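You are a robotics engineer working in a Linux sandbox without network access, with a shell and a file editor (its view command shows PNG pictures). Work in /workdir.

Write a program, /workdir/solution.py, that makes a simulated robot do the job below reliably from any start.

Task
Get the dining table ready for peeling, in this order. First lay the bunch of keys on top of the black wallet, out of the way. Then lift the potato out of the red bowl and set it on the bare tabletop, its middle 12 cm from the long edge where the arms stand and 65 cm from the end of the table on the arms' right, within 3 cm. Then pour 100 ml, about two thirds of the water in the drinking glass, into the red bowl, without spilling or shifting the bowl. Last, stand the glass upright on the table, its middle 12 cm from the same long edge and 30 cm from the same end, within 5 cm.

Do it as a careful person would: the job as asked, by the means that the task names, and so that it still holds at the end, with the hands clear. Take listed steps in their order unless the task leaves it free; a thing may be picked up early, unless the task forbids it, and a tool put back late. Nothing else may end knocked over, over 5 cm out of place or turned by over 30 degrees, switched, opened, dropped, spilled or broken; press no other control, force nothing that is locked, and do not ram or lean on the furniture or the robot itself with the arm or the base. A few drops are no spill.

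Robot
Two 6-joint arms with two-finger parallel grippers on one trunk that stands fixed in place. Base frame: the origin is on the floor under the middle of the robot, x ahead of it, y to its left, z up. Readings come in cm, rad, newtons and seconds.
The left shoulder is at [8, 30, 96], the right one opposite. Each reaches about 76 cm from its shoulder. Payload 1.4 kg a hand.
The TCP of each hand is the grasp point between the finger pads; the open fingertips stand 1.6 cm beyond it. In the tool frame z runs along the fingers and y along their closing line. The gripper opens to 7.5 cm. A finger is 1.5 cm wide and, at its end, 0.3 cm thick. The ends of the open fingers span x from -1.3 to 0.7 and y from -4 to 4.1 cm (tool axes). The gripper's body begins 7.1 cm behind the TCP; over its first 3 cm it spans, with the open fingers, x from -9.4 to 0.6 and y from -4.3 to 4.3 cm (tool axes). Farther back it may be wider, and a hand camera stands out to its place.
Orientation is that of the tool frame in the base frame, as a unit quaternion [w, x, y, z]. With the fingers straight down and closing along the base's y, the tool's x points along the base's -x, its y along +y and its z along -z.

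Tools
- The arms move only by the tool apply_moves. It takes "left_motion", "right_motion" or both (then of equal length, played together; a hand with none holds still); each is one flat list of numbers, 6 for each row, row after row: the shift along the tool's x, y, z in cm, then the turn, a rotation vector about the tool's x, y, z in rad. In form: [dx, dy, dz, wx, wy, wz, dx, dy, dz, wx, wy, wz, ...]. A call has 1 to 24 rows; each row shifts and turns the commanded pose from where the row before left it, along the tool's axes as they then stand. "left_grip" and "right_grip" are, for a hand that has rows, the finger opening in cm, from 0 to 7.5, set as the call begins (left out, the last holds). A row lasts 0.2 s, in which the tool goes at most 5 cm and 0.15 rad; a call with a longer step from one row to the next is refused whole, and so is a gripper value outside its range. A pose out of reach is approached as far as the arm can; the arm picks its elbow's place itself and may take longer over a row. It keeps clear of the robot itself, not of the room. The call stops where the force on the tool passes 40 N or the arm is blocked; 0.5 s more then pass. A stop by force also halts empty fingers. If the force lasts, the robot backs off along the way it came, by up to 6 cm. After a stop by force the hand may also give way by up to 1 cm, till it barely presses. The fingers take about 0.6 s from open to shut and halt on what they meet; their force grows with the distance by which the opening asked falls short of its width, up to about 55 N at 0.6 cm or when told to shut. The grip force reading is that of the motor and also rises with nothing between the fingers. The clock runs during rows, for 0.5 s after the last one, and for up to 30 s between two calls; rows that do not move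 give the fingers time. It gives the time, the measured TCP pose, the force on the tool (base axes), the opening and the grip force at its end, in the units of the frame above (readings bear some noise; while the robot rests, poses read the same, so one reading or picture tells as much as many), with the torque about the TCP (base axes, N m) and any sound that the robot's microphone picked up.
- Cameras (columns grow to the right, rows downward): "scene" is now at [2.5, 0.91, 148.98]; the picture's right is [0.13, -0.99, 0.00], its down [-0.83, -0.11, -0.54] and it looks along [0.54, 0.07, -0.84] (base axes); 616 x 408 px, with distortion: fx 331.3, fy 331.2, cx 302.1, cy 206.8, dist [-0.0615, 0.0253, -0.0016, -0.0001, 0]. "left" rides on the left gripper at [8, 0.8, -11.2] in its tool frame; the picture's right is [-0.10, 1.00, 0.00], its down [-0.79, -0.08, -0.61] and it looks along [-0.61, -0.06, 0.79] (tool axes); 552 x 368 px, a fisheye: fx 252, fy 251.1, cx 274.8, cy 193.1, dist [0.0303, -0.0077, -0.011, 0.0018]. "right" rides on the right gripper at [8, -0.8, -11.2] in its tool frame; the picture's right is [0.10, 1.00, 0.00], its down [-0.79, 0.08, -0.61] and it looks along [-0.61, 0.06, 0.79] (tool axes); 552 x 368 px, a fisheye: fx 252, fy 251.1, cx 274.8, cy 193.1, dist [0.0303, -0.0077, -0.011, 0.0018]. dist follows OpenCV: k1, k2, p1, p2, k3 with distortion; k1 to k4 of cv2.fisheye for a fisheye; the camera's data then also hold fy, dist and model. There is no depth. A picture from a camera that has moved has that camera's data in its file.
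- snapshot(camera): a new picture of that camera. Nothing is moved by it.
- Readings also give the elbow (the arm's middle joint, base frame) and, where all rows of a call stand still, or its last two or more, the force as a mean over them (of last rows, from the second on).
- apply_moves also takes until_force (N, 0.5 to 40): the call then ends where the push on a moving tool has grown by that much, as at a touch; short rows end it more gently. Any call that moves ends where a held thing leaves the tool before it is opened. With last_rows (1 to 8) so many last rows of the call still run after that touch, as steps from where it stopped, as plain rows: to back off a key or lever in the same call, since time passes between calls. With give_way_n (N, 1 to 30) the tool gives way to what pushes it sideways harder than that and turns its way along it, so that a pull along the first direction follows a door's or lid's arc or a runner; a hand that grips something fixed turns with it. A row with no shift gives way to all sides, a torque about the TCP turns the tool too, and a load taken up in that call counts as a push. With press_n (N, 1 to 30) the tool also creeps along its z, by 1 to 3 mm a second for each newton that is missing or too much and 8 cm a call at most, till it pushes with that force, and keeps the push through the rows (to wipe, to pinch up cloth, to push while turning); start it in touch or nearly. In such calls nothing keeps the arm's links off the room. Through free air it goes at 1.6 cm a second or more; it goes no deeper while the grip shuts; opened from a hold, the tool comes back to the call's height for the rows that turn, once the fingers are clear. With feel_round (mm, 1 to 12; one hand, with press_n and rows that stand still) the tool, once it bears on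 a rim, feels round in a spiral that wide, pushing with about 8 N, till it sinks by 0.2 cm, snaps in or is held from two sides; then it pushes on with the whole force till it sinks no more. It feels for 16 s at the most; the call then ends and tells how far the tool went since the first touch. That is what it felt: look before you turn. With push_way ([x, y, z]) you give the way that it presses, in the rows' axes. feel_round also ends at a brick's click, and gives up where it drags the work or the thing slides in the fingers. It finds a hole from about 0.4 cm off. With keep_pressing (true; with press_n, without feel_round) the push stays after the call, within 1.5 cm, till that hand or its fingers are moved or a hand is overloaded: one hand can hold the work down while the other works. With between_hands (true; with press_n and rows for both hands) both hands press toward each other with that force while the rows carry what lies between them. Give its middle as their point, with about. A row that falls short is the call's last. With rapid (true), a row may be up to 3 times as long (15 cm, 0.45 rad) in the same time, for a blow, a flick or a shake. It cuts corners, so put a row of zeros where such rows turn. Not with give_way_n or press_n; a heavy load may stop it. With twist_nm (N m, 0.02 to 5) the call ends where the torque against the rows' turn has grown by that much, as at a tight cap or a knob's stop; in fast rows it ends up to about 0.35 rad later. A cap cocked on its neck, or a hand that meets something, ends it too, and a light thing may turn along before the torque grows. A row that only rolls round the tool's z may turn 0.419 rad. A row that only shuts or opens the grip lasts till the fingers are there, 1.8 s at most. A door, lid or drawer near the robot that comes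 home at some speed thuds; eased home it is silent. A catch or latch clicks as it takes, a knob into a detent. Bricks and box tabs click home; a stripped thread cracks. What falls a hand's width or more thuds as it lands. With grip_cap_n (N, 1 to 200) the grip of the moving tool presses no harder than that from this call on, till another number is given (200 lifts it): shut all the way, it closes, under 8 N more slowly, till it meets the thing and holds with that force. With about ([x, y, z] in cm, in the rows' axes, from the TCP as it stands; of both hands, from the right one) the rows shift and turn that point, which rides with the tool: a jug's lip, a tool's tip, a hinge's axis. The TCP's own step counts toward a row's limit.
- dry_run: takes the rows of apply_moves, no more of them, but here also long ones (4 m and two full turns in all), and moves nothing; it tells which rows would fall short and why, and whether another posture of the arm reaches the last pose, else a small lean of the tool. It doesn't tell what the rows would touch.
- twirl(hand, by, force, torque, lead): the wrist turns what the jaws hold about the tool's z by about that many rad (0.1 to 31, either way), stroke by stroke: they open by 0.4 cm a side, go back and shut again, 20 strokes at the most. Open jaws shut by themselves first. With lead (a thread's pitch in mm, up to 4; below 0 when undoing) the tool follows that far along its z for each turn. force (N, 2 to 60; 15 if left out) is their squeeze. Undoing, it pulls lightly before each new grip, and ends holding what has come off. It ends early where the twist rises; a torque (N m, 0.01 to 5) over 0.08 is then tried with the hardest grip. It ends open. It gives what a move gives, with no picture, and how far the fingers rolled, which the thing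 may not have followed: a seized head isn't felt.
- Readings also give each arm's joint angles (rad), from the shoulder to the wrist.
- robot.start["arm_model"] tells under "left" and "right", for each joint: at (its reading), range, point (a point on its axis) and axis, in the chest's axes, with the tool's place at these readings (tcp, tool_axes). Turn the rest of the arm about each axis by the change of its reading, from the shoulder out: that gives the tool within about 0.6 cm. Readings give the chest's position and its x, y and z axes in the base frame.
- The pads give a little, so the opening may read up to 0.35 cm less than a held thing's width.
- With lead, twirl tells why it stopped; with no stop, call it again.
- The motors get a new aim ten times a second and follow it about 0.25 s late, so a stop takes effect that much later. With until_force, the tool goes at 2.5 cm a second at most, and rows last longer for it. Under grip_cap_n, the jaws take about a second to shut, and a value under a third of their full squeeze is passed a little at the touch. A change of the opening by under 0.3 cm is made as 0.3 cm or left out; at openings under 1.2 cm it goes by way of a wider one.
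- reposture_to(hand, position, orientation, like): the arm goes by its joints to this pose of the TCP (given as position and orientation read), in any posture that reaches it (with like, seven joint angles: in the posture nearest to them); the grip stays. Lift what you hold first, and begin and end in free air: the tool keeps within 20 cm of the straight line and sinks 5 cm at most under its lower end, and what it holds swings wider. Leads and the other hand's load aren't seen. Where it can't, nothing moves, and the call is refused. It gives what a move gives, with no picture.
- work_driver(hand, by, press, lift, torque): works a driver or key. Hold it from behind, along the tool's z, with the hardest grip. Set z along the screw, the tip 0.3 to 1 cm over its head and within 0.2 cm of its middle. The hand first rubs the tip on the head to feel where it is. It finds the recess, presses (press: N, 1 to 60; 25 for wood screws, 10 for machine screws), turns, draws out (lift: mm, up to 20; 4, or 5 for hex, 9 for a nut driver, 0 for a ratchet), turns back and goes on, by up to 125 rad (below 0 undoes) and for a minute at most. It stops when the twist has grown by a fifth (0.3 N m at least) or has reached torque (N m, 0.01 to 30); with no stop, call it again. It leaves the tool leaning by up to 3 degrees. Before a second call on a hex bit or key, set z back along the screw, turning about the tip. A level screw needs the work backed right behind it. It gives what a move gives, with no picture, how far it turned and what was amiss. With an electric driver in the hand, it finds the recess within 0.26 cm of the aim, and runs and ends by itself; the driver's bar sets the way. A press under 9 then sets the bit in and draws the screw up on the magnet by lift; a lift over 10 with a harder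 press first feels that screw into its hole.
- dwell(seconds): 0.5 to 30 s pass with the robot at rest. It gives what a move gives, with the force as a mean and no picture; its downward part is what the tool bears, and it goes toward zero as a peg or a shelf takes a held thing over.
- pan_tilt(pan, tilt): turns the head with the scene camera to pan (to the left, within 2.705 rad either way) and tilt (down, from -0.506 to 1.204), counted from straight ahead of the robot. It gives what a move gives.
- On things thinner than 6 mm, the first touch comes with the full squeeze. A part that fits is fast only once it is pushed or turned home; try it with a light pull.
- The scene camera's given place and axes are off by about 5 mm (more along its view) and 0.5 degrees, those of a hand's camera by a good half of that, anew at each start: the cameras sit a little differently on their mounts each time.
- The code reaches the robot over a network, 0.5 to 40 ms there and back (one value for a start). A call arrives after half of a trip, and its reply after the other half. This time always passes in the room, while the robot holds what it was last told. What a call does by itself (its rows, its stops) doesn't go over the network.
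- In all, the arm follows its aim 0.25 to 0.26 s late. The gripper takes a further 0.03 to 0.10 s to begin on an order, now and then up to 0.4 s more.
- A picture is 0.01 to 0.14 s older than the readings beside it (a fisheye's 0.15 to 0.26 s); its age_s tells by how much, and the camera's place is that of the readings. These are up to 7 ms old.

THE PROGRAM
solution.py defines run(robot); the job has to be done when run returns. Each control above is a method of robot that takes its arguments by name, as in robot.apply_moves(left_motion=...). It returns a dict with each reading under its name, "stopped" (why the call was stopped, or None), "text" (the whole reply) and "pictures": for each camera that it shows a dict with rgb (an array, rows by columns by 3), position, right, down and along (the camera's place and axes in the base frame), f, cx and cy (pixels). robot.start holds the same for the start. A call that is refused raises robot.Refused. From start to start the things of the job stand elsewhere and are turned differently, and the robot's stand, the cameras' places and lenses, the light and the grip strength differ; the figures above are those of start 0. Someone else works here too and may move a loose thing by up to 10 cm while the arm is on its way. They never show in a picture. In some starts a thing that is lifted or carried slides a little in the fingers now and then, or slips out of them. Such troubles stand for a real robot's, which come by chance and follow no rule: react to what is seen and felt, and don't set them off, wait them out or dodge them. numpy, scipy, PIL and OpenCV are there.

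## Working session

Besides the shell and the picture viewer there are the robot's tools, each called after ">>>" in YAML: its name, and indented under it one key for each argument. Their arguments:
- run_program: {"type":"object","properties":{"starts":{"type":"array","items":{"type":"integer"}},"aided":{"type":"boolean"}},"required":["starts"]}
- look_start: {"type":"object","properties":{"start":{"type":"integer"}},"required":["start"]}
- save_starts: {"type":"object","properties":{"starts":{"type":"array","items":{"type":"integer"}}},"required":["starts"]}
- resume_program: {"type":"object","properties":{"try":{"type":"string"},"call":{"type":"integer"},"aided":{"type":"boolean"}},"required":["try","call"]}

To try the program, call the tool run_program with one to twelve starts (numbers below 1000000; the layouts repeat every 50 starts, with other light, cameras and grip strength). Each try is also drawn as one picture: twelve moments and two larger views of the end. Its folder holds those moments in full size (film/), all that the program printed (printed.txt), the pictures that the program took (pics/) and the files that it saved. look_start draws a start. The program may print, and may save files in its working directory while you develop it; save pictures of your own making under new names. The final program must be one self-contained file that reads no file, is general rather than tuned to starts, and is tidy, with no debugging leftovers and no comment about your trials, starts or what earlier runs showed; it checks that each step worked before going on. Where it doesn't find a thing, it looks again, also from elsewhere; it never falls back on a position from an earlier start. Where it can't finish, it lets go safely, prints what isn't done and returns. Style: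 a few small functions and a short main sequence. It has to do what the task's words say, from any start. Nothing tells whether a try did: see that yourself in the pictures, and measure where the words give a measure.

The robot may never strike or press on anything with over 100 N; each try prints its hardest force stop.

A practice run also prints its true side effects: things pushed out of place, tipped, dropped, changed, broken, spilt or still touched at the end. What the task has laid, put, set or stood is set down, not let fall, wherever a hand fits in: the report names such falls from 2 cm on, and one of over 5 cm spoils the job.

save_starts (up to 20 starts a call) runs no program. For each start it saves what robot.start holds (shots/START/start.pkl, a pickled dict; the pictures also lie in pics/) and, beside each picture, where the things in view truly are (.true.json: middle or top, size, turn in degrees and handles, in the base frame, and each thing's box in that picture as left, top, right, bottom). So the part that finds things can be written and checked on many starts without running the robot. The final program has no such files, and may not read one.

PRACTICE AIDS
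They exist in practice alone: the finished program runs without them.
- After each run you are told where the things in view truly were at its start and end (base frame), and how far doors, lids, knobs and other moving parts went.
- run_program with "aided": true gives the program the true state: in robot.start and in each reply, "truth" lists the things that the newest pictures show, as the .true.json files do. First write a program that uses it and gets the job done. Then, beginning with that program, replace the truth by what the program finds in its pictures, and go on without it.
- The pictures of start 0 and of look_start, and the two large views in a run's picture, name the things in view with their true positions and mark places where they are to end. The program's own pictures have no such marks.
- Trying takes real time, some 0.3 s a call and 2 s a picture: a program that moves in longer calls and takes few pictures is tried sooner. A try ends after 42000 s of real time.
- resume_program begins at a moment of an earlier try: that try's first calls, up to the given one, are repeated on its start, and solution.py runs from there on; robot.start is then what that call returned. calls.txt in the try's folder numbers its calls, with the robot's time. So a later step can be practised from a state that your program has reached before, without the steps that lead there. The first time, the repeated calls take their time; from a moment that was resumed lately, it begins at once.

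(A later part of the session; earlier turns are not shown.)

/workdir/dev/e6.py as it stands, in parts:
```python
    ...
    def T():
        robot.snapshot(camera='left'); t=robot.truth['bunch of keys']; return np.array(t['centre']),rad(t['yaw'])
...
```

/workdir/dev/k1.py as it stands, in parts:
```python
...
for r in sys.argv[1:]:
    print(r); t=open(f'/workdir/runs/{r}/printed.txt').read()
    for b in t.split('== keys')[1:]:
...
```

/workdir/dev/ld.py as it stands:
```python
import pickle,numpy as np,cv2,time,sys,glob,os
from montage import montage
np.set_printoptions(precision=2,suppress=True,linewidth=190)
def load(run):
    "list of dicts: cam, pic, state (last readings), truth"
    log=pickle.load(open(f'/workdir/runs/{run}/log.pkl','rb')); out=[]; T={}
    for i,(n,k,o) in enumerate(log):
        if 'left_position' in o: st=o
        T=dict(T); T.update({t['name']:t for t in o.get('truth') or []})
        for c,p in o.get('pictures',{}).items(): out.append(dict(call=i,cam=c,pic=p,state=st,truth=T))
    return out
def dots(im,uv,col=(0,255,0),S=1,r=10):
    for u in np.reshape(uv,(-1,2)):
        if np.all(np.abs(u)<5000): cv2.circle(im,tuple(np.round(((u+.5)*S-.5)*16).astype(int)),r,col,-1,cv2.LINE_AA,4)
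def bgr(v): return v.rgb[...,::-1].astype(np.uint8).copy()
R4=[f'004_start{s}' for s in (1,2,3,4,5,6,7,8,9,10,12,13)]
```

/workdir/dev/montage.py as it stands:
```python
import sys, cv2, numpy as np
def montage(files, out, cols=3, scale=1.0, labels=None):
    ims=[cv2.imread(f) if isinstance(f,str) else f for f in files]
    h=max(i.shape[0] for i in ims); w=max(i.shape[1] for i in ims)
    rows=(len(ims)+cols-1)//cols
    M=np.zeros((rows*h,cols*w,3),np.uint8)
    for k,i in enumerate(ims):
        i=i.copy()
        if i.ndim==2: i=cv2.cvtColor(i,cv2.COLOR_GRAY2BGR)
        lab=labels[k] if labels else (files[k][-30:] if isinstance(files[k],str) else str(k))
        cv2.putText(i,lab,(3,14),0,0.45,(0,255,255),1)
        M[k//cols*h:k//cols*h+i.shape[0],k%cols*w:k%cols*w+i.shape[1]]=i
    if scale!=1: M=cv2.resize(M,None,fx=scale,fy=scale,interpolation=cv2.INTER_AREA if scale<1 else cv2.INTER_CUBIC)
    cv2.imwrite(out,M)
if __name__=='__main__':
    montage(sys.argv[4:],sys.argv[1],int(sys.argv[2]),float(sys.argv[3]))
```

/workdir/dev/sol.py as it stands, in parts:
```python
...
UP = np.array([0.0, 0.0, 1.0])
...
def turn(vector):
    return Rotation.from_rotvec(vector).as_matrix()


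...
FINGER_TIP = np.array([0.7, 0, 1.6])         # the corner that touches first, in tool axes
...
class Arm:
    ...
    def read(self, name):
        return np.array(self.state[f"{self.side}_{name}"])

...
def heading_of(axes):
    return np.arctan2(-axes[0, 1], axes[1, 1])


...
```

>>> run_program:
  starts: [150,151,152,153,154,155,156,157,160,164]
  aided: true

```text
start 150: the program ran to its end; ended at 424 s after 231 calls; force stops 0; side effects: none; picture: runs/041_start150/film.png
truly, at the start (base frame, cm): bunch of keys middle [55.2, 14.4, 79.3], turned 88.0 degrees; wallet middle [69.0, 33.9, 79.9], turned -4.0 degrees; potato middle [66.0, -13.0, 81.7], turned 180.0 degrees; dining table top [92.0, 10.0, 79.0], turned -180.0 degrees; glass middle [68.0, -39.2, 84.5], turned -62.0 degrees; bowl middle [66.0, -13.0, 82.0], turned -180.0 degrees
truly, at the end (base frame, cm): bunch of keys middle [67.1, 30.0, 81.1], turned 115.0 degrees; wallet middle [69.0, 33.9, 79.9], turned -4.0 degrees; potato middle [66.0, -13.0, 81.7], turned 180.0 degrees; dining table top [92.0, 10.0, 79.0], turned -180.0 degrees; glass middle [68.0, -39.2, 84.5], turned -62.0 degrees; bowl middle [66.0, -13.0, 82.0], turned -180.0 degrees
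1 19.88] at [70.37 32.14]
Trouble: the left arm does not reach far enough
133   head bowl q 0.91 [ 0.73 -0.08  0.05  2.86] at [ 66.73 -13.08]
133   head potato q 0.90 [1.44 0.16 0.   0.78] at [ 67.44 -12.84]
138   hand keys q 0.41 [ 3.25  2.17  0.51 19.09] at [70.35 32.17]
141   hand keys q 0.41 [  5.65  -0.1    0.52 -31.8 ] at [72.75 29.9 ]
Trouble: the left arm does not reach far enough
147   head bowl q 0.91 [ 0.73 -0.08  0.05  0.45] at [ 66.73 -13.08]
147   head potato q 0.90 [1.42 0.17 0.   0.34] at [ 67.42 -12.83]
152   hand keys q 0.40 [  5.51  -0.19   0.53 -32.66] at [72.61 29.81]
155   hand keys q 0.40 [ 3.74  2.29  0.51 21.13] at [70.84 32.29]
Trouble: the left arm does not reach far enough
161   head bowl q 0.91 [ 0.73 -0.08  0.05  1.95] at [ 66.73 -13.08]
161   head potato q 0.90 [1.45 0.16 0.   1.32] at [ 67.45 -12.84]
166   hand keys q 0.41 [  5.63  -0.05   0.53 -32.64] at [72.73 29.95]
169   hand keys q 0.42 [  5.52  -0.4    0.52 -37.42] at [72.62 29.6 ]
Trouble: the left arm does not reach far enough
175   head bowl q 0.91 [ 0.73 -0.08  0.05  9.58] at [ 66.73 -13.08]
175   head potato q 0.90 [ 1.42  0.15  0.   -0.71] at [ 67.42 -12.85]
180   hand keys q 0.42 [  5.52  -0.24   0.52 -34.85] at [72.62 29.76]
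183   hand keys q 0.42 [ 3.28  1.89  0.5  18.76] at [70.38 31.89]
Trouble: the left arm does not reach far enough
189   head bowl q 0.91 [ 0.72 -0.08  0.05  9.4 ] at [ 66.72 -13.08]
189   head potato q 0.90 [1.42 0.16 0.   0.22] at [ 67.42 -12.84]
194   hand keys q 0.41 [ 3.16  2.14  0.5  19.04] at [70.26 32.14]
197   hand keys q 0.42 [  5.55  -0.47   0.53 -33.93] at [72.65 29.53]
Trouble: the left arm does not reach far enough
203   head bowl q 0.91 [ 0.72 -0.08  0.05  8.07] at [ 66.72 -13.08]
203   head potato q 0.90 [1.43 0.16 0.   0.97] at [ 67.43 -12.84]
208   hand keys q 0.41 [  5.43  -0.21   0.52 -37.81] at [72.53 29.79]
211   hand keys q 0.43 [  5.73  -0.07   0.53 -32.11] at [72.83 29.93]
Trouble: the left arm does not reach far enough
217   head bowl q 0.91 [ 0.73 -0.08  0.05  7.28] at [ 66.73 -13.08]
217   head potato q 0.90 [1.4  0.16 0.   1.3 ] at [ 67.4  -12.84]
222   hand keys q 0.42 [ 3.3   2.17  0.5  19.85] at [70.4  32.17]
225   hand keys q 0.41 [ 3.21  2.24  0.5  17.63] at [70.31 32.24]
Trouble: the left arm does not reach far enough
231   head bowl q 0.91 [ 0.74 -0.08  0.04  3.73] at [ 66.74 -13.08]
231   head potato q 0.90 [ 1.43  0.15  0.   -0.09] at [ 67.43 -12.85]
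Not done: lay the keys on the wallet
calls 231 cpu 69

start 151: the program ran to its end; ended at 991 s after 386 calls; force stops 0; side effects: none; picture: runs/041_start151/film.png
truly, at the start (base frame, cm): bunch of keys middle [65.5, 7.4, 79.3], turned 179.0 degrees; wallet middle [51.3, 37.5, 79.9], turned 40.0 degrees; potato middle [61.0, -13.0, 81.7], turned 180.0 degrees; dining table top [87.0, 10.0, 79.0], turned -180.0 degrees; glass middle [53.1, -31.7, 84.5], turned 25.0 degrees; bowl middle [61.0, -13.0, 82.0], turned -180.0 degrees; charging plug middle [79.8, 30.4, 79.4], turned -108.0 degrees
truly, at the end (base frame, cm): bunch of keys middle [53.9, 30.4, 80.0], turned -138.0 degrees; wallet middle [51.3, 37.5, 79.9], turned 40.0 degrees; potato middle [61.0, -13.0, 81.7], turned 180.0 degrees; dining table top [87.0, 10.0, 79.0], turned -180.0 degrees; glass middle [53.1, -31.7, 84.5], turned 25.0 degrees; bowl middle [61.0, -13.0, 82.0], turned -180.0 degrees
0.52 -6.91] at [54.65 30.96]
311   head keys q 0.52 [ 0.45  0.78  0.51 -5.45] at [54.35 31.18]
316   hand keys q 0.36 [  0.64   2.25   2.29 -74.46] at [54.54 32.65]
316   hand keys q 0.38 [ 26.71  -1.03   0.52 -53.75] at [80.61 29.37]
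320   hand keys q 0.37 [ -0.04   3.83   2.29 -56.63] at [53.86 34.23]
320   hand keys q 0.48 [0.44 0.08 0.5  0.76] at [54.34 30.48]
326   hand keys q 0.44 [  3.31   7.83   0.53 -17.52] at [57.21 38.23]
329   hand keys q 0.42 [  2.97   8.12   0.54 -16.83] at [56.87 38.52]
332   hand keys q 0.44 [  0.82   2.94   0.51 -36.16] at [54.72 33.34]
Trouble: the left arm does not reach far enough
338   head bowl q 0.91 [ 0.8  -0.14  0.02 -3.84] at [ 61.8  -13.14]
338   head potato q 0.88 [1.54 0.06 0.01 0.06] at [ 62.54 -12.94]
338   head wallet q 0.71 [0.71 0.28 0.   0.69] at [52.01 37.78]
338   head keys q 0.53 [ 0.6   0.68  0.52 -4.8 ] at [54.5  31.08]
341   head keys q 0.55 [ 0.77  0.54  0.52 -4.17] at [54.67 30.94]
344   head keys q 0.53 [ 0.39  0.75  0.52 -4.75] at [54.29 31.15]
349   hand keys q 0.35 [  0.55   2.26   2.29 -72.37] at [54.45 32.66]
349   hand keys q 0.53 [27.52  0.25  0.53 77.14] at [81.42 30.65]
Trouble: neither arm reaches far enough
354   head bowl q 0.91 [ 0.92 -0.1   0.02  3.72] at [ 61.92 -13.1 ]
354   head potato q 0.88 [ 1.54  0.08  0.   -1.84] at [ 62.54 -12.92]
354   head wallet q 0.72 [0.66 0.24 0.   0.96] at [51.96 37.74]
354   head keys q 0.53 [ 0.58  0.7   0.52 -4.88] at [54.48 31.1 ]
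357   head keys q 0.54 [ 0.73  0.53  0.52 -4.99] at [54.63 30.93]
360   head keys q 0.52 [ 0.42  0.69  0.52 -6.14] at [54.32 31.09]
365   hand keys q 0.36 [  0.59   2.25   2.29 -70.99] at [54.49 32.65]
365   hand keys q 0.50 [27.89  0.23  0.54 83.28] at [81.79 30.63]
Trouble: neither arm reaches far enough
370   head bowl q 0.92 [ 1.03 -0.04  0.04 -1.78] at [ 62.03 -13.04]
370   head potato q 0.89 [ 1.52  0.03  0.01 -0.89] at [ 62.52 -12.97]
370   head wallet q 0.71 [0.68 0.24 0.01 1.1 ] at [51.98 37.74]
370   head keys q 0.53 [ 0.58  0.75  0.52 -5.87] at [54.48 31.15]
373   head keys q 0.54 [ 0.81  0.5   0.51 -4.1 ] at [54.71 30.9 ]
376   head keys q 0.52 [ 0.42  0.76  0.52 -7.02] at [54.32 31.16]
381   hand keys q 0.36 [  0.8    1.91   2.29 -81.55] at [54.7  32.31]
381   hand keys q 0.44 [ 27.11  -1.45   0.53 -50.71] at [81.01 28.95]
385   hand keys q 0.37 [ -0.59   4.09   2.29 -32.55] at [53.31 34.49]
385   hand keys q 0.50 [0.48 0.04 0.51 1.57] at [54.38 30.44]
Not done: lay the keys on the wallet
calls 386 cpu 423

start 152: the program ran to its end; ended at 135 s after 73 calls; force stops 0; side effects: none; picture: runs/041_start152/film.png
truly, at the start (base frame, cm): bunch of keys middle [67.7, 23.8, 79.3], turned 73.0 degrees; wallet middle [54.6, 31.0, 79.9], turned 49.0 degrees; potato middle [61.0, -13.0, 81.7], turned 180.0 degrees; dining table top [87.0, 10.0, 79.0], turned -180.0 degrees; glass middle [63.7, -35.4, 84.5], turned 107.0 degrees; bowl middle [61.0, -13.0, 82.0], turned -180.0 degrees; charging plug middle [79.8, 30.4, 79.4], turned -108.0 degrees
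truly, at the end (base frame, cm): bunch of keys middle [55.4, 31.0, 81.1], turned 70.0 degrees; wallet middle [54.6, 31.0, 79.9], turned 49.0 degrees; potato middle [61.0, -13.0, 81.7], turned 180.0 degrees; dining table top [87.0, 10.0, 79.0], turned -180.0 degrees; glass middle [63.7, -35.4, 84.5], turned 107.0 degrees; bowl middle [61.0, -13.0, 82.0], turned -180.0 degrees
16 table [-0.12  0.08 -0.12] 0.38
19   head wallet q 0.72 [-0.22 -0.04  0.01  1.34] at [54.38 30.96]
29   hand keys q 0.81 [-0.11 -0.16  0.54  0.14] at [67.59 23.64]
35 took keys left tcp-truth [-0.68 -1.4   1.34] then [ 0.03 -0.07 -0.02] w 4.3 pitch 40 delta 58
   [call 36 stopped: stopped in row 5 (left hand): the held thing left the tool; the commanded pose is now the measured one ]
Trouble: the hand does not hold the keys
45   head wallet q 0.73 [-0.21 -0.02  0.    1.38] at [54.39 30.98]
50   hand keys q 0.82 [-0.25 -0.12  0.53  0.9 ] at [66.85 23.78]
56 took keys left tcp-truth [-0.64 -1.19  1.27] then [0.09 0.02 0.01] w 4.33 pitch 40 delta 63
61   hand wallet q 0.58 [ 0.06 -0.12 -0.12  1.45] at [54.66 30.88]
68 set down at [54.13 29.92 82.38]
73   head wallet q 0.73 [-0.22  0.    0.    0.91] at [54.38 31.  ]
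The table is ready.
calls 73 cpu 25

start 153: the program ran to its end; ended at 196 s after 100 calls; force stops 0; side effects: none; picture: runs/041_start153/film.png
truly, at the start (base frame, cm): bunch of keys middle [67.5, 13.4, 79.3], turned -12.0 degrees; wallet middle [64.9, 35.5, 79.9], turned -107.0 degrees; potato middle [61.0, -18.0, 81.7], turned 180.0 degrees; dining table top [87.0, 5.0, 79.0], turned -180.0 degrees; glass middle [62.7, -44.4, 84.5], turned -46.0 degrees; bowl middle [61.0, -18.0, 82.0], turned -180.0 degrees; charging plug middle [79.8, 25.4, 79.4], turned -108.0 degrees
truly, at the end (base frame, cm): bunch of keys middle [65.6, 34.8, 81.1], turned -26.0 degrees; wallet middle [64.9, 35.5, 79.9], turned -107.0 degrees; potato middle [61.0, -18.0, 81.7], turned 180.0 degrees; dining table top [87.0, 5.0, 79.0], turned -180.0 degrees; glass middle [62.7, -44.4, 84.5], turned -46.0 degrees; bowl middle [61.0, -18.0, 82.0], turned -180.0 degrees
truly, parts that move: remote power button slides from 0 (shut) to 2 (open) mm: -0 at the start, -0 to -0 on the way, -0 at the end
16 table [-0.09  0.41  0.51] 0.38
29   hand keys q 0.81 [ 0.06 -0.19  0.52 -0.15] at [67.56 13.21]
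35 took keys left tcp-truth [-1.42  0.52  1.43] then [ 0.15 -0.08 -0.08] w 4.28 pitch 42 delta 19
   [call 37 stopped: stopped in row 3 (left hand): the held thing left the tool; the commanded pose is now the measured one ]
Trouble: the hand does not hold the keys
51   hand keys q 0.82 [-0.16 -0.39  0.52 -0.23] at [66.44 14.31]
60 took keys left tcp-truth [-1.5   0.23  1.23] then [ 0.21  0.01 -0.01] w 4.3 pitch 41 delta 20
   [call 61 stopped: stopped in row 5 (left hand): the held thing left the tool; the commanded pose is now the measured one ]
Trouble: the hand does not hold the keys
75   hand keys q 0.83 [-0.22 -0.27  0.52 -0.38] at [65.68 14.43]
81 took keys left tcp-truth [-1.58 -0.07  1.23] then [0.21 0.09 0.01] w 4.28 pitch 41 delta 20
86   hand wallet q 0.66 [ 0.01  0.21 -0.34 -2.38] at [64.91 35.71]
   [call 91 stopped: stopped in row 2 (left hand): the held thing left the tool; the commanded pose is now the measured one ]
94 set down at [63.75 35.43 82.34]
100   head bowl q 0.88 [-0.09  0.16  0.04  2.19] at [ 60.91 -17.84]
100   head wallet q 0.72 [-0.29  0.31 -0.    1.32] at [64.61 35.81]
The table is ready.
calls 100 cpu 36

start 154: the program ran to its end; ended at 144 s after 78 calls; force stops 0; side effects: none; picture: runs/041_start154/film.png
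truly, at the start (base frame, cm): bunch of keys middle [49.0, 6.7, 79.3], turned 179.0 degrees; wallet middle [56.0, 26.7, 79.9], turned 17.0 degrees; potato middle [61.0, -18.0, 81.7], turned 180.0 degrees; dining table top [87.0, 5.0, 79.0], turned -180.0 degrees; glass middle [53.8, -43.0, 84.5], turned -154.0 degrees; bowl middle [61.0, -18.0, 82.0], turned -180.0 degrees; charging plug middle [79.8, 25.4, 79.4], turned -108.0 degrees
truly, at the end (base frame, cm): bunch of keys middle [54.5, 26.9, 81.1], turned 126.0 degrees; wallet middle [56.7, 26.9, 79.9], turned 21.0 degrees; potato middle [61.0, -18.0, 81.7], turned 180.0 degrees; dining table top [87.0, 5.0, 79.0], turned -180.0 degrees; glass middle [53.8, -43.0, 84.5], turned -154.0 degrees; bowl middle [61.0, -18.0, 82.0], turned -180.0 degrees
16 table [-0.08  0.15  0.01] 0.40
29   hand keys q 0.82 [-0.05 -0.19  0.48  1.08] at [48.95  6.51]
   [call 35 stopped: stopped in row 4 (left hand): the held thing left the tool; the commanded pose is now the measured one ]
35 took keys left tcp-truth [ 0.22 -0.09  1.13] then [ 0.66 -0.16  0.4 ] w 3.57 pitch 42 delta 200
39 DROP 8.1 ('bunch of keys', [53.0, 18.7, 80.0], 27) ('wallet', [56.0, 26.7, 79.9], 0)
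Trouble: the hand does not hold the keys
49   head wallet q 0.69 [ 0.07  0.15 -0.02 -0.83] at [56.07 26.85]
49   head keys q 0.62 [ 0.15  0.55  0.52 -0.42] at [53.15 19.25]
54   hand keys q 0.52 [1.24 1.07 0.54 5.08] at [54.24 19.77]
60 took keys left tcp-truth [ 1.41 -0.47  1.23] then [-0.23  0.2  -0.12] w 4.33 pitch 41 delta 129
65   hand wallet q 0.66 [ 0.32 -0.02 -0.18  0.98] at [56.92 26.78]
72 set down at [54.99 26.08 82.21]
The table is ready.
calls 78 cpu 25

start 155: the program ran to its end; ended at 156 s after 79 calls; force stops 0; side effects: none; picture: runs/041_start155/film.png
truly, at the start (base frame, cm): bunch of keys middle [66.0, 9.8, 79.3], turned -77.0 degrees; wallet middle [53.2, 14.8, 79.9], turned -107.0 degrees; potato middle [61.0, -18.0, 81.7], turned 180.0 degrees; dining table top [87.0, 5.0, 79.0], turned -180.0 degrees; glass middle [57.0, -40.4, 84.5], turned 1.0 degrees; bowl middle [61.0, -18.0, 82.0], turned -180.0 degrees; charging plug middle [79.8, 25.4, 79.4], turned -108.0 degrees
truly, at the end (base frame, cm): bunch of keys middle [51.6, 15.2, 81.1], turned -173.0 degrees; wallet middle [53.3, 14.9, 79.9], turned -107.0 degrees; potato middle [61.0, -18.0, 81.7], turned 180.0 degrees; dining table top [87.0, 5.0, 79.0], turned -180.0 degrees; glass middle [57.0, -40.4, 84.5], turned 1.0 degrees; bowl middle [61.0, -18.0, 82.0], turned -180.0 degrees
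16 table [-0.06  0.47  0.22] 0.37
19   head wallet q 0.73 [-0.39  0.35  0.   -0.44] at [52.81 15.15]
29   hand keys q 0.88 [-0.07 -0.28  0.5   1.54] at [65.93  9.52]
35 took keys left tcp-truth [-0.68  0.4   1.41] then [ 0.16  0.15 -0.02] w 4.38 pitch 41 delta 258
40 DROP 8.2 ('bunch of keys', [49.9, 7.0, 80.1], 18) ('wallet', [53.2, 14.8, 79.9], 0)
Trouble: the hand does not hold the keys
50   head wallet q 0.63 [-0.38  0.33  0.02 -0.08] at [52.82 15.13]
50   head keys q 0.63 [ 0.01  0.43  0.52 -8.65] at [49.91  7.43]
55   hand keys q 0.62 [ 0.5   0.18  0.52 -7.99] at [50.4   7.18]
61 took keys left tcp-truth [-0.85 -0.76  0.44] then [0.28 0.29 0.14] w 4.29 pitch 41 delta 205
66   hand wallet q 0.59 [-0.27 -0.13 -0.13 -0.2 ] at [53.03 14.77]
73 set down at [51.71 15.21 82.48]
79   head wallet q 0.72 [-0.53  0.3   0.01 -0.23] at [52.77 15.2 ]
The table is ready.
calls 79 cpu 25

start 156: the program ran to its end; ended at 274 s after 140 calls; force stops 0; side effects: none; picture: runs/041_start156/film.png
truly, at the start (base frame, cm): bunch of keys middle [66.3, 0.8, 79.3], turned 48.0 degrees; wallet middle [55.9, 29.2, 79.9], turned -180.0 degrees; potato middle [61.0, -23.0, 81.7], turned 180.0 degrees; dining table top [87.0, 0.0, 79.0], turned -180.0 degrees; glass middle [55.9, -53.3, 84.5], turned -144.0 degrees; bowl middle [61.0, -23.0, 82.0], turned -180.0 degrees; charging plug middle [79.8, 20.4, 79.4], turned -108.0 degrees
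truly, at the end (base frame, cm): bunch of keys middle [53.7, 28.6, 81.1], turned 35.0 degrees; wallet middle [53.8, 30.4, 79.9], turned 176.0 degrees; potato middle [61.0, -23.0, 81.7], turned 180.0 degrees; dining table top [87.0, 0.0, 79.0], turned -180.0 degrees; glass middle [55.9, -53.3, 84.5], turned -144.0 degrees; bowl middle [61.0, -23.0, 82.0], turned -180.0 degrees
3 0.7  0.   1.53] at [ 62.13 -22.3 ]
29   hand keys q 0.79 [ 0.01 -0.61  0.54  2.67] at [66.31  0.19]
35 took keys left tcp-truth [-1.02 -1.07  1.22] then [ 0.2  -0.01  0.16] w 4.31 pitch 41 delta 66
39 DROP 8.6 ('bunch of keys', [55.0, 21.4, 79.9], 14) ('wallet', [55.9, 29.2, 79.9], 0)
Trouble: the hand does not hold the keys
49   head potato q 0.89 [1.14 0.7  0.   1.42] at [ 62.14 -22.3 ]
49   head keys q 0.56 [ 0.48  1.17  0.51 -7.03] at [55.48 22.57]
52   head keys q 0.56 [ 0.82  0.99  0.51 -1.29] at [55.82 22.39]
55   head keys q 0.55 [ 0.17  1.13  0.51 -6.03] at [55.17 22.53]
60   hand keys q 0.31 [-0.29  3.39  2.28 56.12] at [54.71 24.79]
60   hand keys q 0.55 [ 0.58  0.2   0.48 -5.57] at [55.58 21.6 ]
67   hand keys q 0.57 [ 0.37  0.08  0.48 -3.  ] at [55.37 21.48]
   [call 74 stopped: stopped in row 5 (left hand): the held thing left the tool; the commanded pose is now the measured one ]
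74 took keys left tcp-truth [-0.55 -1.21  0.61] then [ 1.59 -0.11  0.76] w 0.61 pitch 42 delta 12
79   hand wallet q 0.60 [ 0.05 -0.22 -0.22  0.78] at [55.95 29.58]
86 set down at [55.26 28.19 83.07]
91   head bowl q 0.90 [ 0.48  0.92  0.07 -7.6 ] at [ 61.48 -22.08]
91   head potato q 0.89 [ 1.14  0.74  0.01 -0.21] at [ 62.14 -22.26]
91   head wallet q 0.69 [0.24 1.12 0.   3.96] at [56.14 30.92]
91   head keys q 0.50 [  2.     1.64   2.3  -59.39] at [59.1  27.04]
96   hand keys q 0.51 [ 1.47  0.18  0.51 64.63] at [58.57 25.58]
102 took keys left tcp-truth [ 1.27  0.18 -0.55] then [ 0.18 -0.07 -0.06] w 6.16 pitch 41 delta 40
   [call 103 stopped: stopped in row 5 (left hand): the held thing left the tool; the commanded pose is now the measured one ]
Trouble: the hand does not hold the keys
112   head bowl q 0.90 [ 0.26  0.75  0.08 -1.53] at [ 61.26 -22.25]
112   head potato q 0.89 [ 1.15  0.75  0.01 -0.44] at [ 62.15 -22.25]
112   head wallet q 0.69 [0.19 1.03 0.   3.51] at [54.49 31.13]
112   head keys q 0.49 [  2.22   1.46   2.3  -59.3 ] at [58.22 27.16]
117   hand keys q 0.55 [ 2.25  0.19  0.52 57.4 ] at [58.25 25.89]
123 took keys left tcp-truth [ 1.05  0.09 -0.75] then [ 0.4  -0.    0.03] w 6.15 pitch 42 delta 35
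128   hand wallet q 0.62 [ 0.2  -0.26 -0.31  0.09] at [54.   30.14]
135 set down at [53.74 29.37 82.18]
140   head bowl q 0.90 [  0.26   0.74   0.08 -11.5 ] at [ 61.26 -22.26]
140   head potato q 0.89 [ 1.12  0.76  0.01 -0.68] at [ 62.12 -22.24]
140   head keys q 0.61 [  0.35   2.84   2.3  -48.72] at [54.05 31.44]
The table is ready.
calls 140 cpu 49

start 157: the program ran to its end; ended at 138 s after 80 calls; force stops 0; side effects: none; picture: runs/041_start157/film.png
truly, at the start (base frame, cm): bunch of keys middle [51.8, 5.6, 79.3], turned -17.0 degrees; wallet middle [53.4, 24.4, 79.9], turned 139.0 degrees; potato middle [61.0, -18.0, 81.7], turned 180.0 degrees; dining table top [87.0, 5.0, 79.0], turned -180.0 degrees; glass middle [60.4, -51.1, 84.5], turned 86.0 degrees; bowl middle [61.0, -18.0, 82.0], turned -180.0 degrees; charging plug middle [79.8, 25.4, 79.4], turned -108.0 degrees
truly, at the end (base frame, cm): bunch of keys middle [54.2, 24.0, 81.1], turned -29.0 degrees; wallet middle [53.4, 24.4, 79.9], turned 139.0 degrees; potato middle [61.0, -18.0, 81.7], turned 180.0 degrees; dining table top [87.0, 5.0, 79.0], turned -180.0 degrees; glass middle [60.4, -51.1, 84.5], turned 86.0 degrees; bowl middle [61.0, -18.0, 82.0], turned -180.0 degrees
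16 table [-0.34 -0.69  0.02] 0.39
29   hand keys q 0.66 [ 0.64 -0.2   0.51  1.25] at [52.44  5.4 ]
35 took keys left tcp-truth [-0.79  0.43  1.24] then [ 0.24 -0.15  0.05] w 4.33 pitch 41 delta 19
39 DROP 3.9 ('bunch of keys', [50.8, 18.6, 80.3], 20) ('wallet', [53.4, 24.4, 79.9], 0)
Trouble: the hand does not hold the keys
49   head wallet q 0.70 [-0.94 -0.95  0.04 -2.16] at [52.46 23.45]
49   head keys q 0.53 [-0.92 -0.94  2.29  0.42] at [49.88 17.66]
54   hand keys q 0.55 [ 0.48 -0.12  0.54 11.76] at [51.28 18.48]
60 took keys left tcp-truth [-2.34 -2.48  0.21] then [ 0.08  0.04 -0.06] w 2.42 pitch 42 delta 326
65   hand wallet q 0.69 [ 0.87  0.18 -0.36 -1.34] at [54.27 24.58]
68   hand wallet q 0.71 [ 0.69  0.04 -0.26  0.63] at [54.09 24.44]
75 set down at [50.58 25.18 82.25]
The table is ready.
calls 80 cpu 17

start 160: the program ran to its end; ended at 410 s after 182 calls; force stops 0; side effects: none; picture: runs/041_start160/film.png
truly, at the start (base frame, cm): bunch of keys middle [48.9, 10.3, 79.3], turned 13.0 degrees; wallet middle [64.0, 34.7, 79.9], turned 125.0 degrees; potato middle [61.0, -13.0, 81.7], turned 180.0 degrees; dining table top [87.0, 10.0, 79.0], turned -180.0 degrees; glass middle [66.2, -30.0, 84.5], turned -116.0 degrees; bowl middle [61.0, -13.0, 82.0], turned -180.0 degrees; charging plug middle [79.8, 30.4, 79.4], turned -108.0 degrees
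truly, at the end (base frame, cm): bunch of keys middle [64.9, 27.6, 80.4], turned 61.0 degrees; wallet middle [63.9, 34.9, 79.9], turned 123.0 degrees; potato middle [61.0, -13.0, 81.7], turned 180.0 degrees; dining table top [87.0, 10.0, 79.0], turned -180.0 degrees; glass middle [54.7, 10.4, 84.5], turned -58.0 degrees; bowl middle [61.0, -13.0, 82.0], turned -180.0 degrees
ured one ]
74 took keys left tcp-truth [-0.73 -0.39  0.34] then [0.71 0.   0.56] w 2.33 pitch 41 delta 321
   [call 75 stopped: stopped in row 4 (left hand): the held thing left the tool; the commanded pose is now the measured one ]
Trouble: the hand does not hold the keys
84   head wallet q 0.68 [-0.12  0.2  -0.03  1.57] at [63.78 35.1 ]
84   head keys q 0.43 [  1.17  -2.43   0.52 -11.47] at [66.07 25.17]
87   head keys q 0.42 [  1.01  -2.55   0.52 -19.  ] at [65.91 25.05]
90   head keys q 0.43 [ 1.34 -2.7   0.52 -6.4 ] at [66.24 24.9 ]
95   hand keys q 0.33 [1.61 3.37 2.29 9.53] at [66.51 30.97]
95   hand keys q 0.43 [  1.03  -3.     0.52 -29.95] at [65.93 24.6 ]
99   hand keys q 0.31 [ 3.69  3.78  2.3  15.77] at [68.59 31.38]
99   hand keys q 0.40 [-5.74 10.25  0.52 40.16] at [59.16 37.85]
110   hand keys q 0.34 [2.01 3.18 2.3  4.35] at [66.91 30.78]
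110   hand keys q 0.34 [  1.09 -56.1    0.52  25.37] at [ 65.99 -28.5 ]
114   hand keys q 0.24 [-0.68  2.52  2.3  57.21] at [64.22 30.12]
114   hand keys q 0.49 [  2.05 -57.41   0.52 -55.89] at [ 66.95 -29.81]
120   hand keys q 0.42 [  0.9  -56.3    0.54  24.43] at [ 65.8 -28.7]
123   hand keys q 0.42 [  1.91 -57.24   0.53 -88.72] at [ 66.81 -29.64]
128   hand keys q 0.50 [  1.77 -57.39   0.54 -63.63] at [ 66.67 -29.79]
134 took keys right tcp-truth [  1.85 -57.     2.35] then [-0.09 -0.26 -0.38] w 6.03 pitch 37 delta 81
Trouble: the right arm does not reach far enough
147 set down at [53.89 10.11 82.36]
156   head bowl q 0.87 [ 0.35 -0.38  0.   -0.76] at [ 61.35 -13.38]
156   head wallet q 0.69 [-0.13  0.14 -0.02  1.54] at [63.77 35.04]
156   head keys q 0.47 [-11.97 -16.93   0.52  75.49] at [52.93 10.67]
156   head glass q 0.59 [-0.33 -0.08  0.01 54.04] at [54.37 10.32]
159   head keys q 0.47 [-11.87 -16.82   0.52  80.37] at [53.03 10.78]
162   head keys q 0.47 [-11.92 -17.04   0.52  77.75] at [52.98 10.56]
167   hand keys q 0.32 [ 1.5   2.84  2.3  48.34] at [66.4  30.44]
167   hand keys q 0.44 [  1.03  -3.2    0.52 -26.44] at [65.93 24.4 ]
171   hand keys q 0.31 [ 3.62  3.86  2.3  18.91] at [68.52 31.46]
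171   hand keys q 0.39 [-5.65 10.32  0.52 38.58] at [59.25 37.92]
177   hand keys q 0.32 [1.27 3.64 2.3  7.01] at [66.17 31.24]
177   hand keys q 0.42 [-10.78 -17.86   0.53 -10.91] at [54.12  9.74]
181   hand keys q 0.26 [-1.35  1.49  2.3  75.09] at [63.55 29.09]
181   hand keys q 0.26 [-18.3  -78.33   0.52  89.41] at [ 46.6  -50.73]
Not found: keys
Not done: lay the keys on the wallet
calls 182 cpu 120

start 164: the program ran to its end; ended at 1327 s after 592 calls; force stops 0; side effects: none; picture: runs/041_start164/film.png
truly, at the start (base frame, cm): bunch of keys middle [57.6, 0.2, 79.3], turned 108.0 degrees; wallet middle [61.3, 20.2, 79.9], turned 105.0 degrees; potato middle [61.0, -18.0, 81.7], turned 180.0 degrees; dining table top [87.0, 5.0, 79.0], turned -180.0 degrees; glass middle [64.2, -31.4, 84.5], turned -73.0 degrees; bowl middle [61.0, -18.0, 82.0], turned -180.0 degrees; charging plug middle [79.8, 25.4, 79.4], turned -108.0 degrees
truly, at the end (base frame, cm): bunch of keys middle [62.1, 12.4, 80.3], turned 100.0 degrees; wallet middle [61.3, 20.2, 79.9], turned 105.0 degrees; potato middle [61.0, -18.0, 81.7], turned 180.0 degrees; dining table top [87.0, 5.0, 79.0], turned -180.0 degrees; glass middle [64.2, -31.4, 84.5], turned -73.0 degrees; bowl middle [61.0, -18.0, 82.0], turned -180.0 degrees
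0.77  0.35 -0.02 -1.76] at [60.53 20.55]
488   head keys q 0.47 [ 0.04  0.33  0.51 -7.57] at [62.14 12.73]
491   head keys q 0.44 [ 0.58  0.73  0.51 -7.72] at [62.68 13.13]
494   head keys q 0.46 [ 0.11 -0.05  0.51 -6.73] at [62.21 12.35]
499   hand keys q 0.37 [  0.04   3.62   2.29 -33.37] at [62.14 16.02]
499   hand keys q 0.45 [  1.22  -0.13   0.48 -14.39] at [63.32 12.27]
506   hand keys q 0.40 [  4.12   7.12   0.52 -78.43] at [66.22 19.52]
509   hand keys q 0.40 [ 4.22  5.92  0.54 69.44] at [66.32 18.32]
512   hand keys q 0.46 [  3.49  11.67   0.51 -87.48] at [65.59 24.07]
517   hand keys q 0.40 [-3.17 12.17  0.52 -5.26] at [58.93 24.57]
522   hand keys q 0.54 [ 1.2   0.34  0.44 -9.57] at [63.3  12.74]
Trouble: the hand's camera does not find the keys
527   head bowl q 0.91 [-0.26 -0.08  0.   -5.09] at [ 60.74 -18.08]
527   head wallet q 0.70 [-0.76  0.4  -0.01 -1.34] at [60.54 20.6 ]
527   head keys q 0.48 [ 0.17  0.34  0.51 -5.67] at [62.27 12.74]
530   head keys q 0.47 [ 0.55  0.68  0.51 -7.15] at [62.65 13.08]
533   head keys q 0.46 [ 0.14  0.01  0.5  -4.9 ] at [62.24 12.41]
538   hand keys q 0.37 [ -0.04   3.67   2.29 -33.64] at [62.06 16.07]
538   hand keys q 0.45 [  1.16  -0.11   0.49 -14.73] at [63.26 12.29]
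542   hand keys q 0.27 [ 2.21 12.62  2.3  63.47] at [64.31 25.02]
542   hand keys q 0.41 [ -4.62  12.28   0.52 -24.13] at [57.48 24.68]
548   hand keys q 0.43 [  0.07   4.12   2.29 -25.35] at [62.17 16.52]
555   hand keys q 0.38 [  2.28  13.04   0.52 -74.67] at [64.38 25.44]
558   hand keys q 0.39 [  2.67  12.6    0.52 -72.32] at [64.77 25.  ]
563   hand keys q 0.35 [ 2.71 12.31  0.53 77.97] at [64.81 24.71]
568   hand keys q 0.38 [  2.2   12.61   0.52 -89.27] at [64.3  25.01]
571   hand keys q 0.37 [ 2.44 12.25  0.52 79.93] at [64.54 24.65]
Trouble: the hand's camera does not find the keys
576   head bowl q 0.90 [-0.09 -0.05  0.01  6.02] at [ 60.91 -18.05]
576   head wallet q 0.70 [-0.59  0.45 -0.01  0.93] at [60.71 20.65]
576   head keys q 0.46 [ 0.07  0.25  0.51 -5.86] at [62.17 12.65]
579   head keys q 0.46 [ 0.62  0.74  0.5  -7.7 ] at [62.72 13.14]
582   head keys q 0.45 [ 0.15  0.03  0.51 -6.17] at [62.25 12.43]
587   hand keys q 0.38 [ -0.13   3.72   2.28 -30.41] at [61.97 16.12]
587   hand keys q 0.44 [  1.19  -0.06   0.49 -13.81] at [63.29 12.34]
591   hand keys q 0.29 [ 1.88 14.85  2.3  58.48] at [63.98 27.25]
591   hand keys q 0.48 [18.79 13.45  0.52 15.67] at [80.89 25.85]
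Not done: lay the keys on the wallet
calls 592 cpu 438
```

```bash
cd /workdir/dev; cat e6.py | head -70; cat > k9.py <<'E'
from ld import *
import glob,re
from sol import *
np.set_printoptions(precision=2,suppress=True,linewidth=190)
for f in sorted(glob.glob('/workdir/runs/0[34]*/printed.txt')):
    if f.split('/')[-2]<'039': continue
    L=open(f).read().split('\n'); log=None
    for i,l in enumerate(L):
        m=re.search(r'(\d+) took keys left tcp-truth \[(.*?)\] then \[(.*?)\] w ([\d.]+) pitch (\d+) delta (\d+)',l)
        if not m or float(m[4])<4: continue
        log=log or pickle.load(open(f.replace('printed.txt','log.pkl'),'rb')); n=int(m[1]); S=[]
        for name,k,o in log[n:n+12]:
            if 'left_position' not in o: continue
            t=[t for t in o['truth'] if 'keys' in t['name']]
            if not t: continue
            t=t[0]
            if o['left_width']<3.9: S.append('LOST'); break
            if k.get('left_grip',0)>1: break
            q=o['left_orientation']; A=Rotation.from_quat(q[1:]+q[:1]).as_matrix(); H=turn(heading_of(A)*UP)
            d=H.T@(t['centre']-(o['left_position']+A@FINGER_TIP)); S.append((d,t['tilt'],o['left_width']))
        print(f.split('/')[-2],m[6],' '.join(s if s=='LOST' else '%.1f/%.1f/%d'%(s[0][0]-S[0][0][0],s[0][2]-S[0][0][2],s[1]) for s in S))
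E
python k9.py
```

```text
def run(robot):
    robot=Rec(robot)
    try: main(robot)
    finally: robot.save()
def lower(arm, position, axes, press):
    arm.settle(position + 1.0 * UP, axes, within=.25)
    for depth in (press, press+.7, press+1.4):
        arm.move(position - depth * UP, axes, speed=3)
        short = arm.pose()[0][2] - position[2] + depth
        if short > 0.45:
            return short
    return 0
def main(robot):
    L,R=Arm(robot,'left'),Arm(robot,'right'); room=np.eye(3); rad=np.radians
    for p,ax in (((36,26,103),hand_axes(0,rad(40))),((38,20,104),hand_axes(rad(-25),rad(50)))):
        L.move(np.array(p,float),ax); L.calibrate(L.look(),room); print(np.degrees(L.offsets),L.mount)
    def T():
        robot.snapshot(camera='left'); t=robot.truth['bunch of keys']; return np.array(t['centre']),rad(t['yaw'])
    def rel():
        t=robot.truth['bunch of keys']; p,A=L.pose(); a=rad(t['yaw']); y=A[:,1]
        return turn(-a*UP)@(p+A@FINGER_TIP-t['centre']),round((t['yaw']-np.degrees(np.arctan2(-y[0],y[1])))%360),t['tilt']
    tb=robot.truth['dining table']['top']; home=xyz(tb[0]-41+7,10,TOP); rnd=np.random.default_rng(int(100*L.read('position')[0]+1e5*abs(L.offsets[4])))
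    V=[(8,200),(8,25),(14,14)]
    nxt=rnd.uniform(0,180)
    for i in range(36):
        k,yaw=T(); c1,c2=V[i%3]; b=L.bearing(k); want=nxt; nxt=(nxt+rnd.uniform(25,60))%180; off=rnd.choice([-.3,-.7,-1.1]); st=None
        d=(yaw-rad(want)-b+np.pi/2)%np.pi-np.pi/2
        for f in np.linspace(1,0,20):
            h=b+f*np.clip(d,-rad(55),rad(55)); ax=hand_axes(h,rad(42)); g=xyz(k[0],k[1],TOP)+circle(off,yaw,0)-ax@FINGER_TIP
            if L.reaches(g+circle(1,b,-2),ax) and L.reaches(g+circle(1,b,5),ax): break
        L.move(g+3*UP,ax,grip=7.5,spin=.45); sh=lower(L,g,ax,.9); before=rel(); z=L.pose()[0][2]
        w=[L.grip(0,4,grip_cap_n=c1)]
        if c2!=c1: w.append(L.grip(0,3,grip_cap_n=c2))
        rise=L.pose()[0][2]-z
        L.move(L.pose()[0]+4*UP,speed=4); w.append(float(L.read('width'))); yaw=T()[1]; after=rel()
        if w[-1]>.02:
            d=(rad(nxt)-(yaw-h)+np.pi/2)%np.pi-np.pi/2
            for at,dd in ((home+[4,-6,0],0),(home,np.clip(d,-rad(40),rad(40)))):
                ax=hand_axes(L.bearing(at)+dd,rad(42)); g=at-ax@FINGER_TIP
                st=L.move(g+3*UP,ax,speed=8); w.append(float(L.read('width')))
                if st: break
            if not st: L.move(g-.3*UP,ax,speed=4)
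        print('TRIAL %3d'%(before[1]%180),V[i%3],'short %.2f'%sh,*before[:2],'rise %.2f'%rise,w,*after,'OK' if len(w)>=4 and not st and w[-1]>.02 else 'LOST')
        L.move(L.pose()[0],grip=7.5); L.move(L.pose()[0]+5*UP)
039_start100 106 0.0/0.0/0 0.0/-0.2/2 -0.0/-0.2/0 0.2/0.0/1 0.2/0.1/1 0.2/0.0/1 0.3/0.0/0 0.3/0.1/1 0.2/0.0/1 0.3/-0.1/1
039_start101 200 0.0/0.0/1 0.0/-0.1/3 -0.0/-0.2/1 -0.1/0.0/1 -0.0/0.1/1 -0.0/0.1/1 0.0/0.1/0 0.0/0.1/1 -0.0/0.2/0 -0.0/0.1/0
039_start102 63 0.0/0.0/6 -0.1/-0.1/5 0.0/-0.2/6 -0.1/0.0/7 -0.1/-0.1/7 -0.1/-0.0/7 -0.1/0.0/7 -0.0/0.0/7 -0.1/-0.0/7
039_start103 19 0.0/0.0/1 -0.0/-0.3/3 -0.1/-0.3/1 -0.1/-0.0/2 -0.1/-0.0/2 -0.2/0.0/2 -0.1/0.0/2 -0.2/0.1/2 -0.2/-0.1/2
039_start104 200 0.0/0.0/0 -0.0/-0.1/3 -0.0/-0.2/1 0.1/0.1/1 0.1/0.1/1 0.0/0.1/1 -0.0/0.1/1 0.1/0.1/0 -0.0/0.1/0
039_start105 253 0.0/0.0/5 0.2/-0.2/8 0.1/-0.1/6 -0.3/-0.1/5 -0.4/-0.0/5 -0.4/-0.0/5 -0.3/0.1/5 -0.3/0.0/5 -0.3/0.0/4 -0.4/0.1/4
039_start106 66 0.0/0.0/6 -0.1/-0.2/6 -0.0/-0.2/6 0.5/-0.1/9 0.5/-0.2/10 0.5/-0.2/10 0.6/-0.1/9 0.6/-0.1/9 0.6/-0.0/7 0.5/-0.2/7
039_start107 19 0.0/0.0/6 -0.0/-0.2/7 -0.1/-0.3/3 0.1/-0.0/4 0.1/-0.0/4 LOST
039_start108 198 0.0/0.0/1 0.0/-0.1/2 -0.0/-0.2/1 0.2/0.0/2 0.2/-0.0/2 0.2/0.1/2 0.2/0.1/1 0.2/0.1/1 0.2/0.0/1
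039_start109 108 0.0/0.0/6 -0.0/-0.1/3 -0.0/-0.2/6 0.0/-0.2/6 0.1/-0.2/6 0.0/-0.0/7 -0.0/-0.0/6 0.1/-0.0/7 0.0/-0.1/6
039_start68 196 0.0/0.0/0 -0.1/-0.1/3 -0.1/-0.3/1 -0.1/-0.2/1 -0.1/-0.2/1 -0.1/-0.1/1 -0.0/-0.1/1 -0.1/-0.1/1 -0.0/-0.1/0 -0.1/-0.1/0
039_start69 248 0.0/0.0/6 -0.0/-0.1/8 -0.0/-0.2/7 -0.2/-0.1/6 -0.2/-0.1/6 -0.1/-0.1/6 -0.2/-0.1/6 -0.2/-0.1/6 -0.2/-0.2/6
040_start107 19 0.0/0.0/4 -0.1/-0.1/5 -0.1/-0.1/4 0.0/-0.1/2 0.0/-0.0/2 -0.0/-0.0/2 -0.0/0.1/2 0.1/0.2/2 0.1/0.1/2
040_start108 198 0.0/0.0/1 LOST
040_start110 18 0.0/0.0/0 -0.1/-0.2/3 -0.1/-0.1/1 -0.2/-0.2/1 -0.2/-0.1/1 -0.1/-0.0/1 -0.1/-0.1/1 -0.2/-0.1/1 -0.2/-0.2/1 -0.1/-0.0/1
040_start111 21 0.0/0.0/1 -0.1/-0.2/2 -0.0/-0.2/2 -0.2/-0.1/2 -0.2/-0.1/2 -0.2/-0.0/2 -0.2/0.1/2 -0.2/0.1/2 -0.2/0.1/2
040_start112 246 0.0/0.0/6 -0.0/-0.1/7 -0.0/-0.2/6 0.2/-0.2/6 0.2/-0.3/6 0.1/-0.3/5 0.1/-0.2/6 0.2/-0.2/6 0.1/-0.3/6
040_start113 291 0.0/0.0/0 -0.1/-0.2/3 -0.0/-0.2/0 -0.0/-0.1/0 -0.0/-0.1/0 0.0/0.1/1 0.1/-0.0/0 0.1/0.1/1 0.0/0.0/1
040_start114 110 0.0/0.0/0 -0.1/-0.1/2 -0.0/-0.1/1 -0.3/-0.1/1 -0.3/-0.1/1 -0.3/0.0/1 -0.3/0.1/1 -0.3/0.1/1 -0.3/-0.0/1
040_start115 199 0.0/0.0/0 -0.1/-0.1/3 -0.1/-0.2/0 -0.1/-0.1/0 -0.1/-0.1/0 -0.1/0.0/0 -0.0/-0.0/0 -0.0/0.0/0 -0.1/-0.0/1
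040_start116 23 0.0/0.0/0 0.0/-0.2/3 -0.1/-0.2/0 LOST
040_start116 19 0.0/0.0/0 0.0/-0.1/2 0.0/-0.1/0 -0.1/-0.0/1 -0.1/-0.0/1 -0.1/0.1/1 -0.0/0.2/1 -0.1/0.2/2 -0.1/0.1/2
040_start117 291 0.0/0.0/1 -0.1/-0.1/5 -0.1/-0.3/2 -0.1/0.1/1 -0.1/0.1/1 -0.1/0.2/1 -0.1/0.2/1 -0.1/0.2/1 -0.1/0.1/1
040_start118 196 0.0/0.0/0 -0.0/-0.1/3 0.0/-0.3/0 LOST
040_start118 164 0.0/0.0/0 0.1/0.0/3 0.2/-0.2/0 -0.4/-0.5/1 -0.4/-0.5/1 -0.4/-0.5/1 -0.5/-0.2/1 -0.4/-0.3/0 -0.4/-0.3/0 -0.4/-0.5/0
040_start119 246 0.0/0.0/6 -0.1/-0.1/8 -0.1/-0.2/7 -0.2/0.0/7 -0.2/0.0/7 -0.2/-0.1/6 -0.2/-0.1/7 -0.1/-0.1/6 -0.2/-0.2/6
041_start150 106 0.0/0.0/0 -0.0/-0.1/2 -0.0/-0.2/0 0.2/0.0/1
041_start151 200 0.0/0.0/0 -0.1/-0.2/3 0.0/-0.3/0 -0.0/-0.1/1
041_start152 58 0.0/0.0/6 LOST
041_start152 63 0.0/0.0/7 -0.1/-0.1/4 -0.1/-0.2/7 -0.0/-0.0/8 -0.0/-0.0/8 -0.1/-0.0/12 0.0/0.1/11 -0.0/-0.0/7 -0.0/-0.1/7
041_start153 19 0.0/0.0/1 -0.0/-0.3/2 LOST
041_start153 20 0.0/0.0/1 LOST
041_start153 20 0.0/0.0/0 -0.0/-0.2/2 -0.1/-0.2/3 -0.1/-0.2/4 -0.1/-0.2/4 -0.1/-0.1/3 -0.1/-0.1/3 -0.1/-0.1/4 -0.1/-0.0/3 LOST
041_start154 129 0.0/0.0/0 -0.2/-0.1/2 -0.0/-0.2/1 -0.5/-0.6/1 -0.5/-0.6/1 -0.5/-0.5/1 -0.4/-0.5/1 -0.4/-0.4/1 -0.4/-0.6/1
041_start155 258 0.0/0.0/5 0.2/-0.1/6 0.2/-0.1/5 0.1/-0.2/5 -0.2/-0.0/5
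041_start155 205 0.0/0.0/0 -0.1/-0.2/2 -0.1/-0.2/2 -0.6/-0.4/0 -0.6/-0.4/0 -0.6/-0.2/1 -0.6/-0.2/1 -0.6/-0.2/0 -0.6/-0.3/0
041_start156 66 0.0/0.0/7 0.0/-0.1/6 -0.1/-0.3/7 0.1/-0.0/8
041_start156 40 0.0/0.0/180 -0.0/-2.2/180
041_start156 35 0.0/0.0/180 0.0/-0.1/178 -0.2/-0.2/179 -0.3/-1.3/176 -0.3/-1.3/176 -0.5/-1.3/176 -0.4/-1.2/176 -0.4/-1.3/175 -0.4/-1.4/175
041_start157 19 0.0/0.0/2 -0.0/-0.1/3 0.0/-0.2/2 0.0/0.1/2
041_start160 18 0.0/0.0/2 -0.1/-0.2/2 -0.1/-0.2/1 -0.2/-0.1/3
041_start164 110 0.0/0.0/2 -0.0/-0.1/1 -0.0/-0.2/2 -0.2/-0.1/2
```

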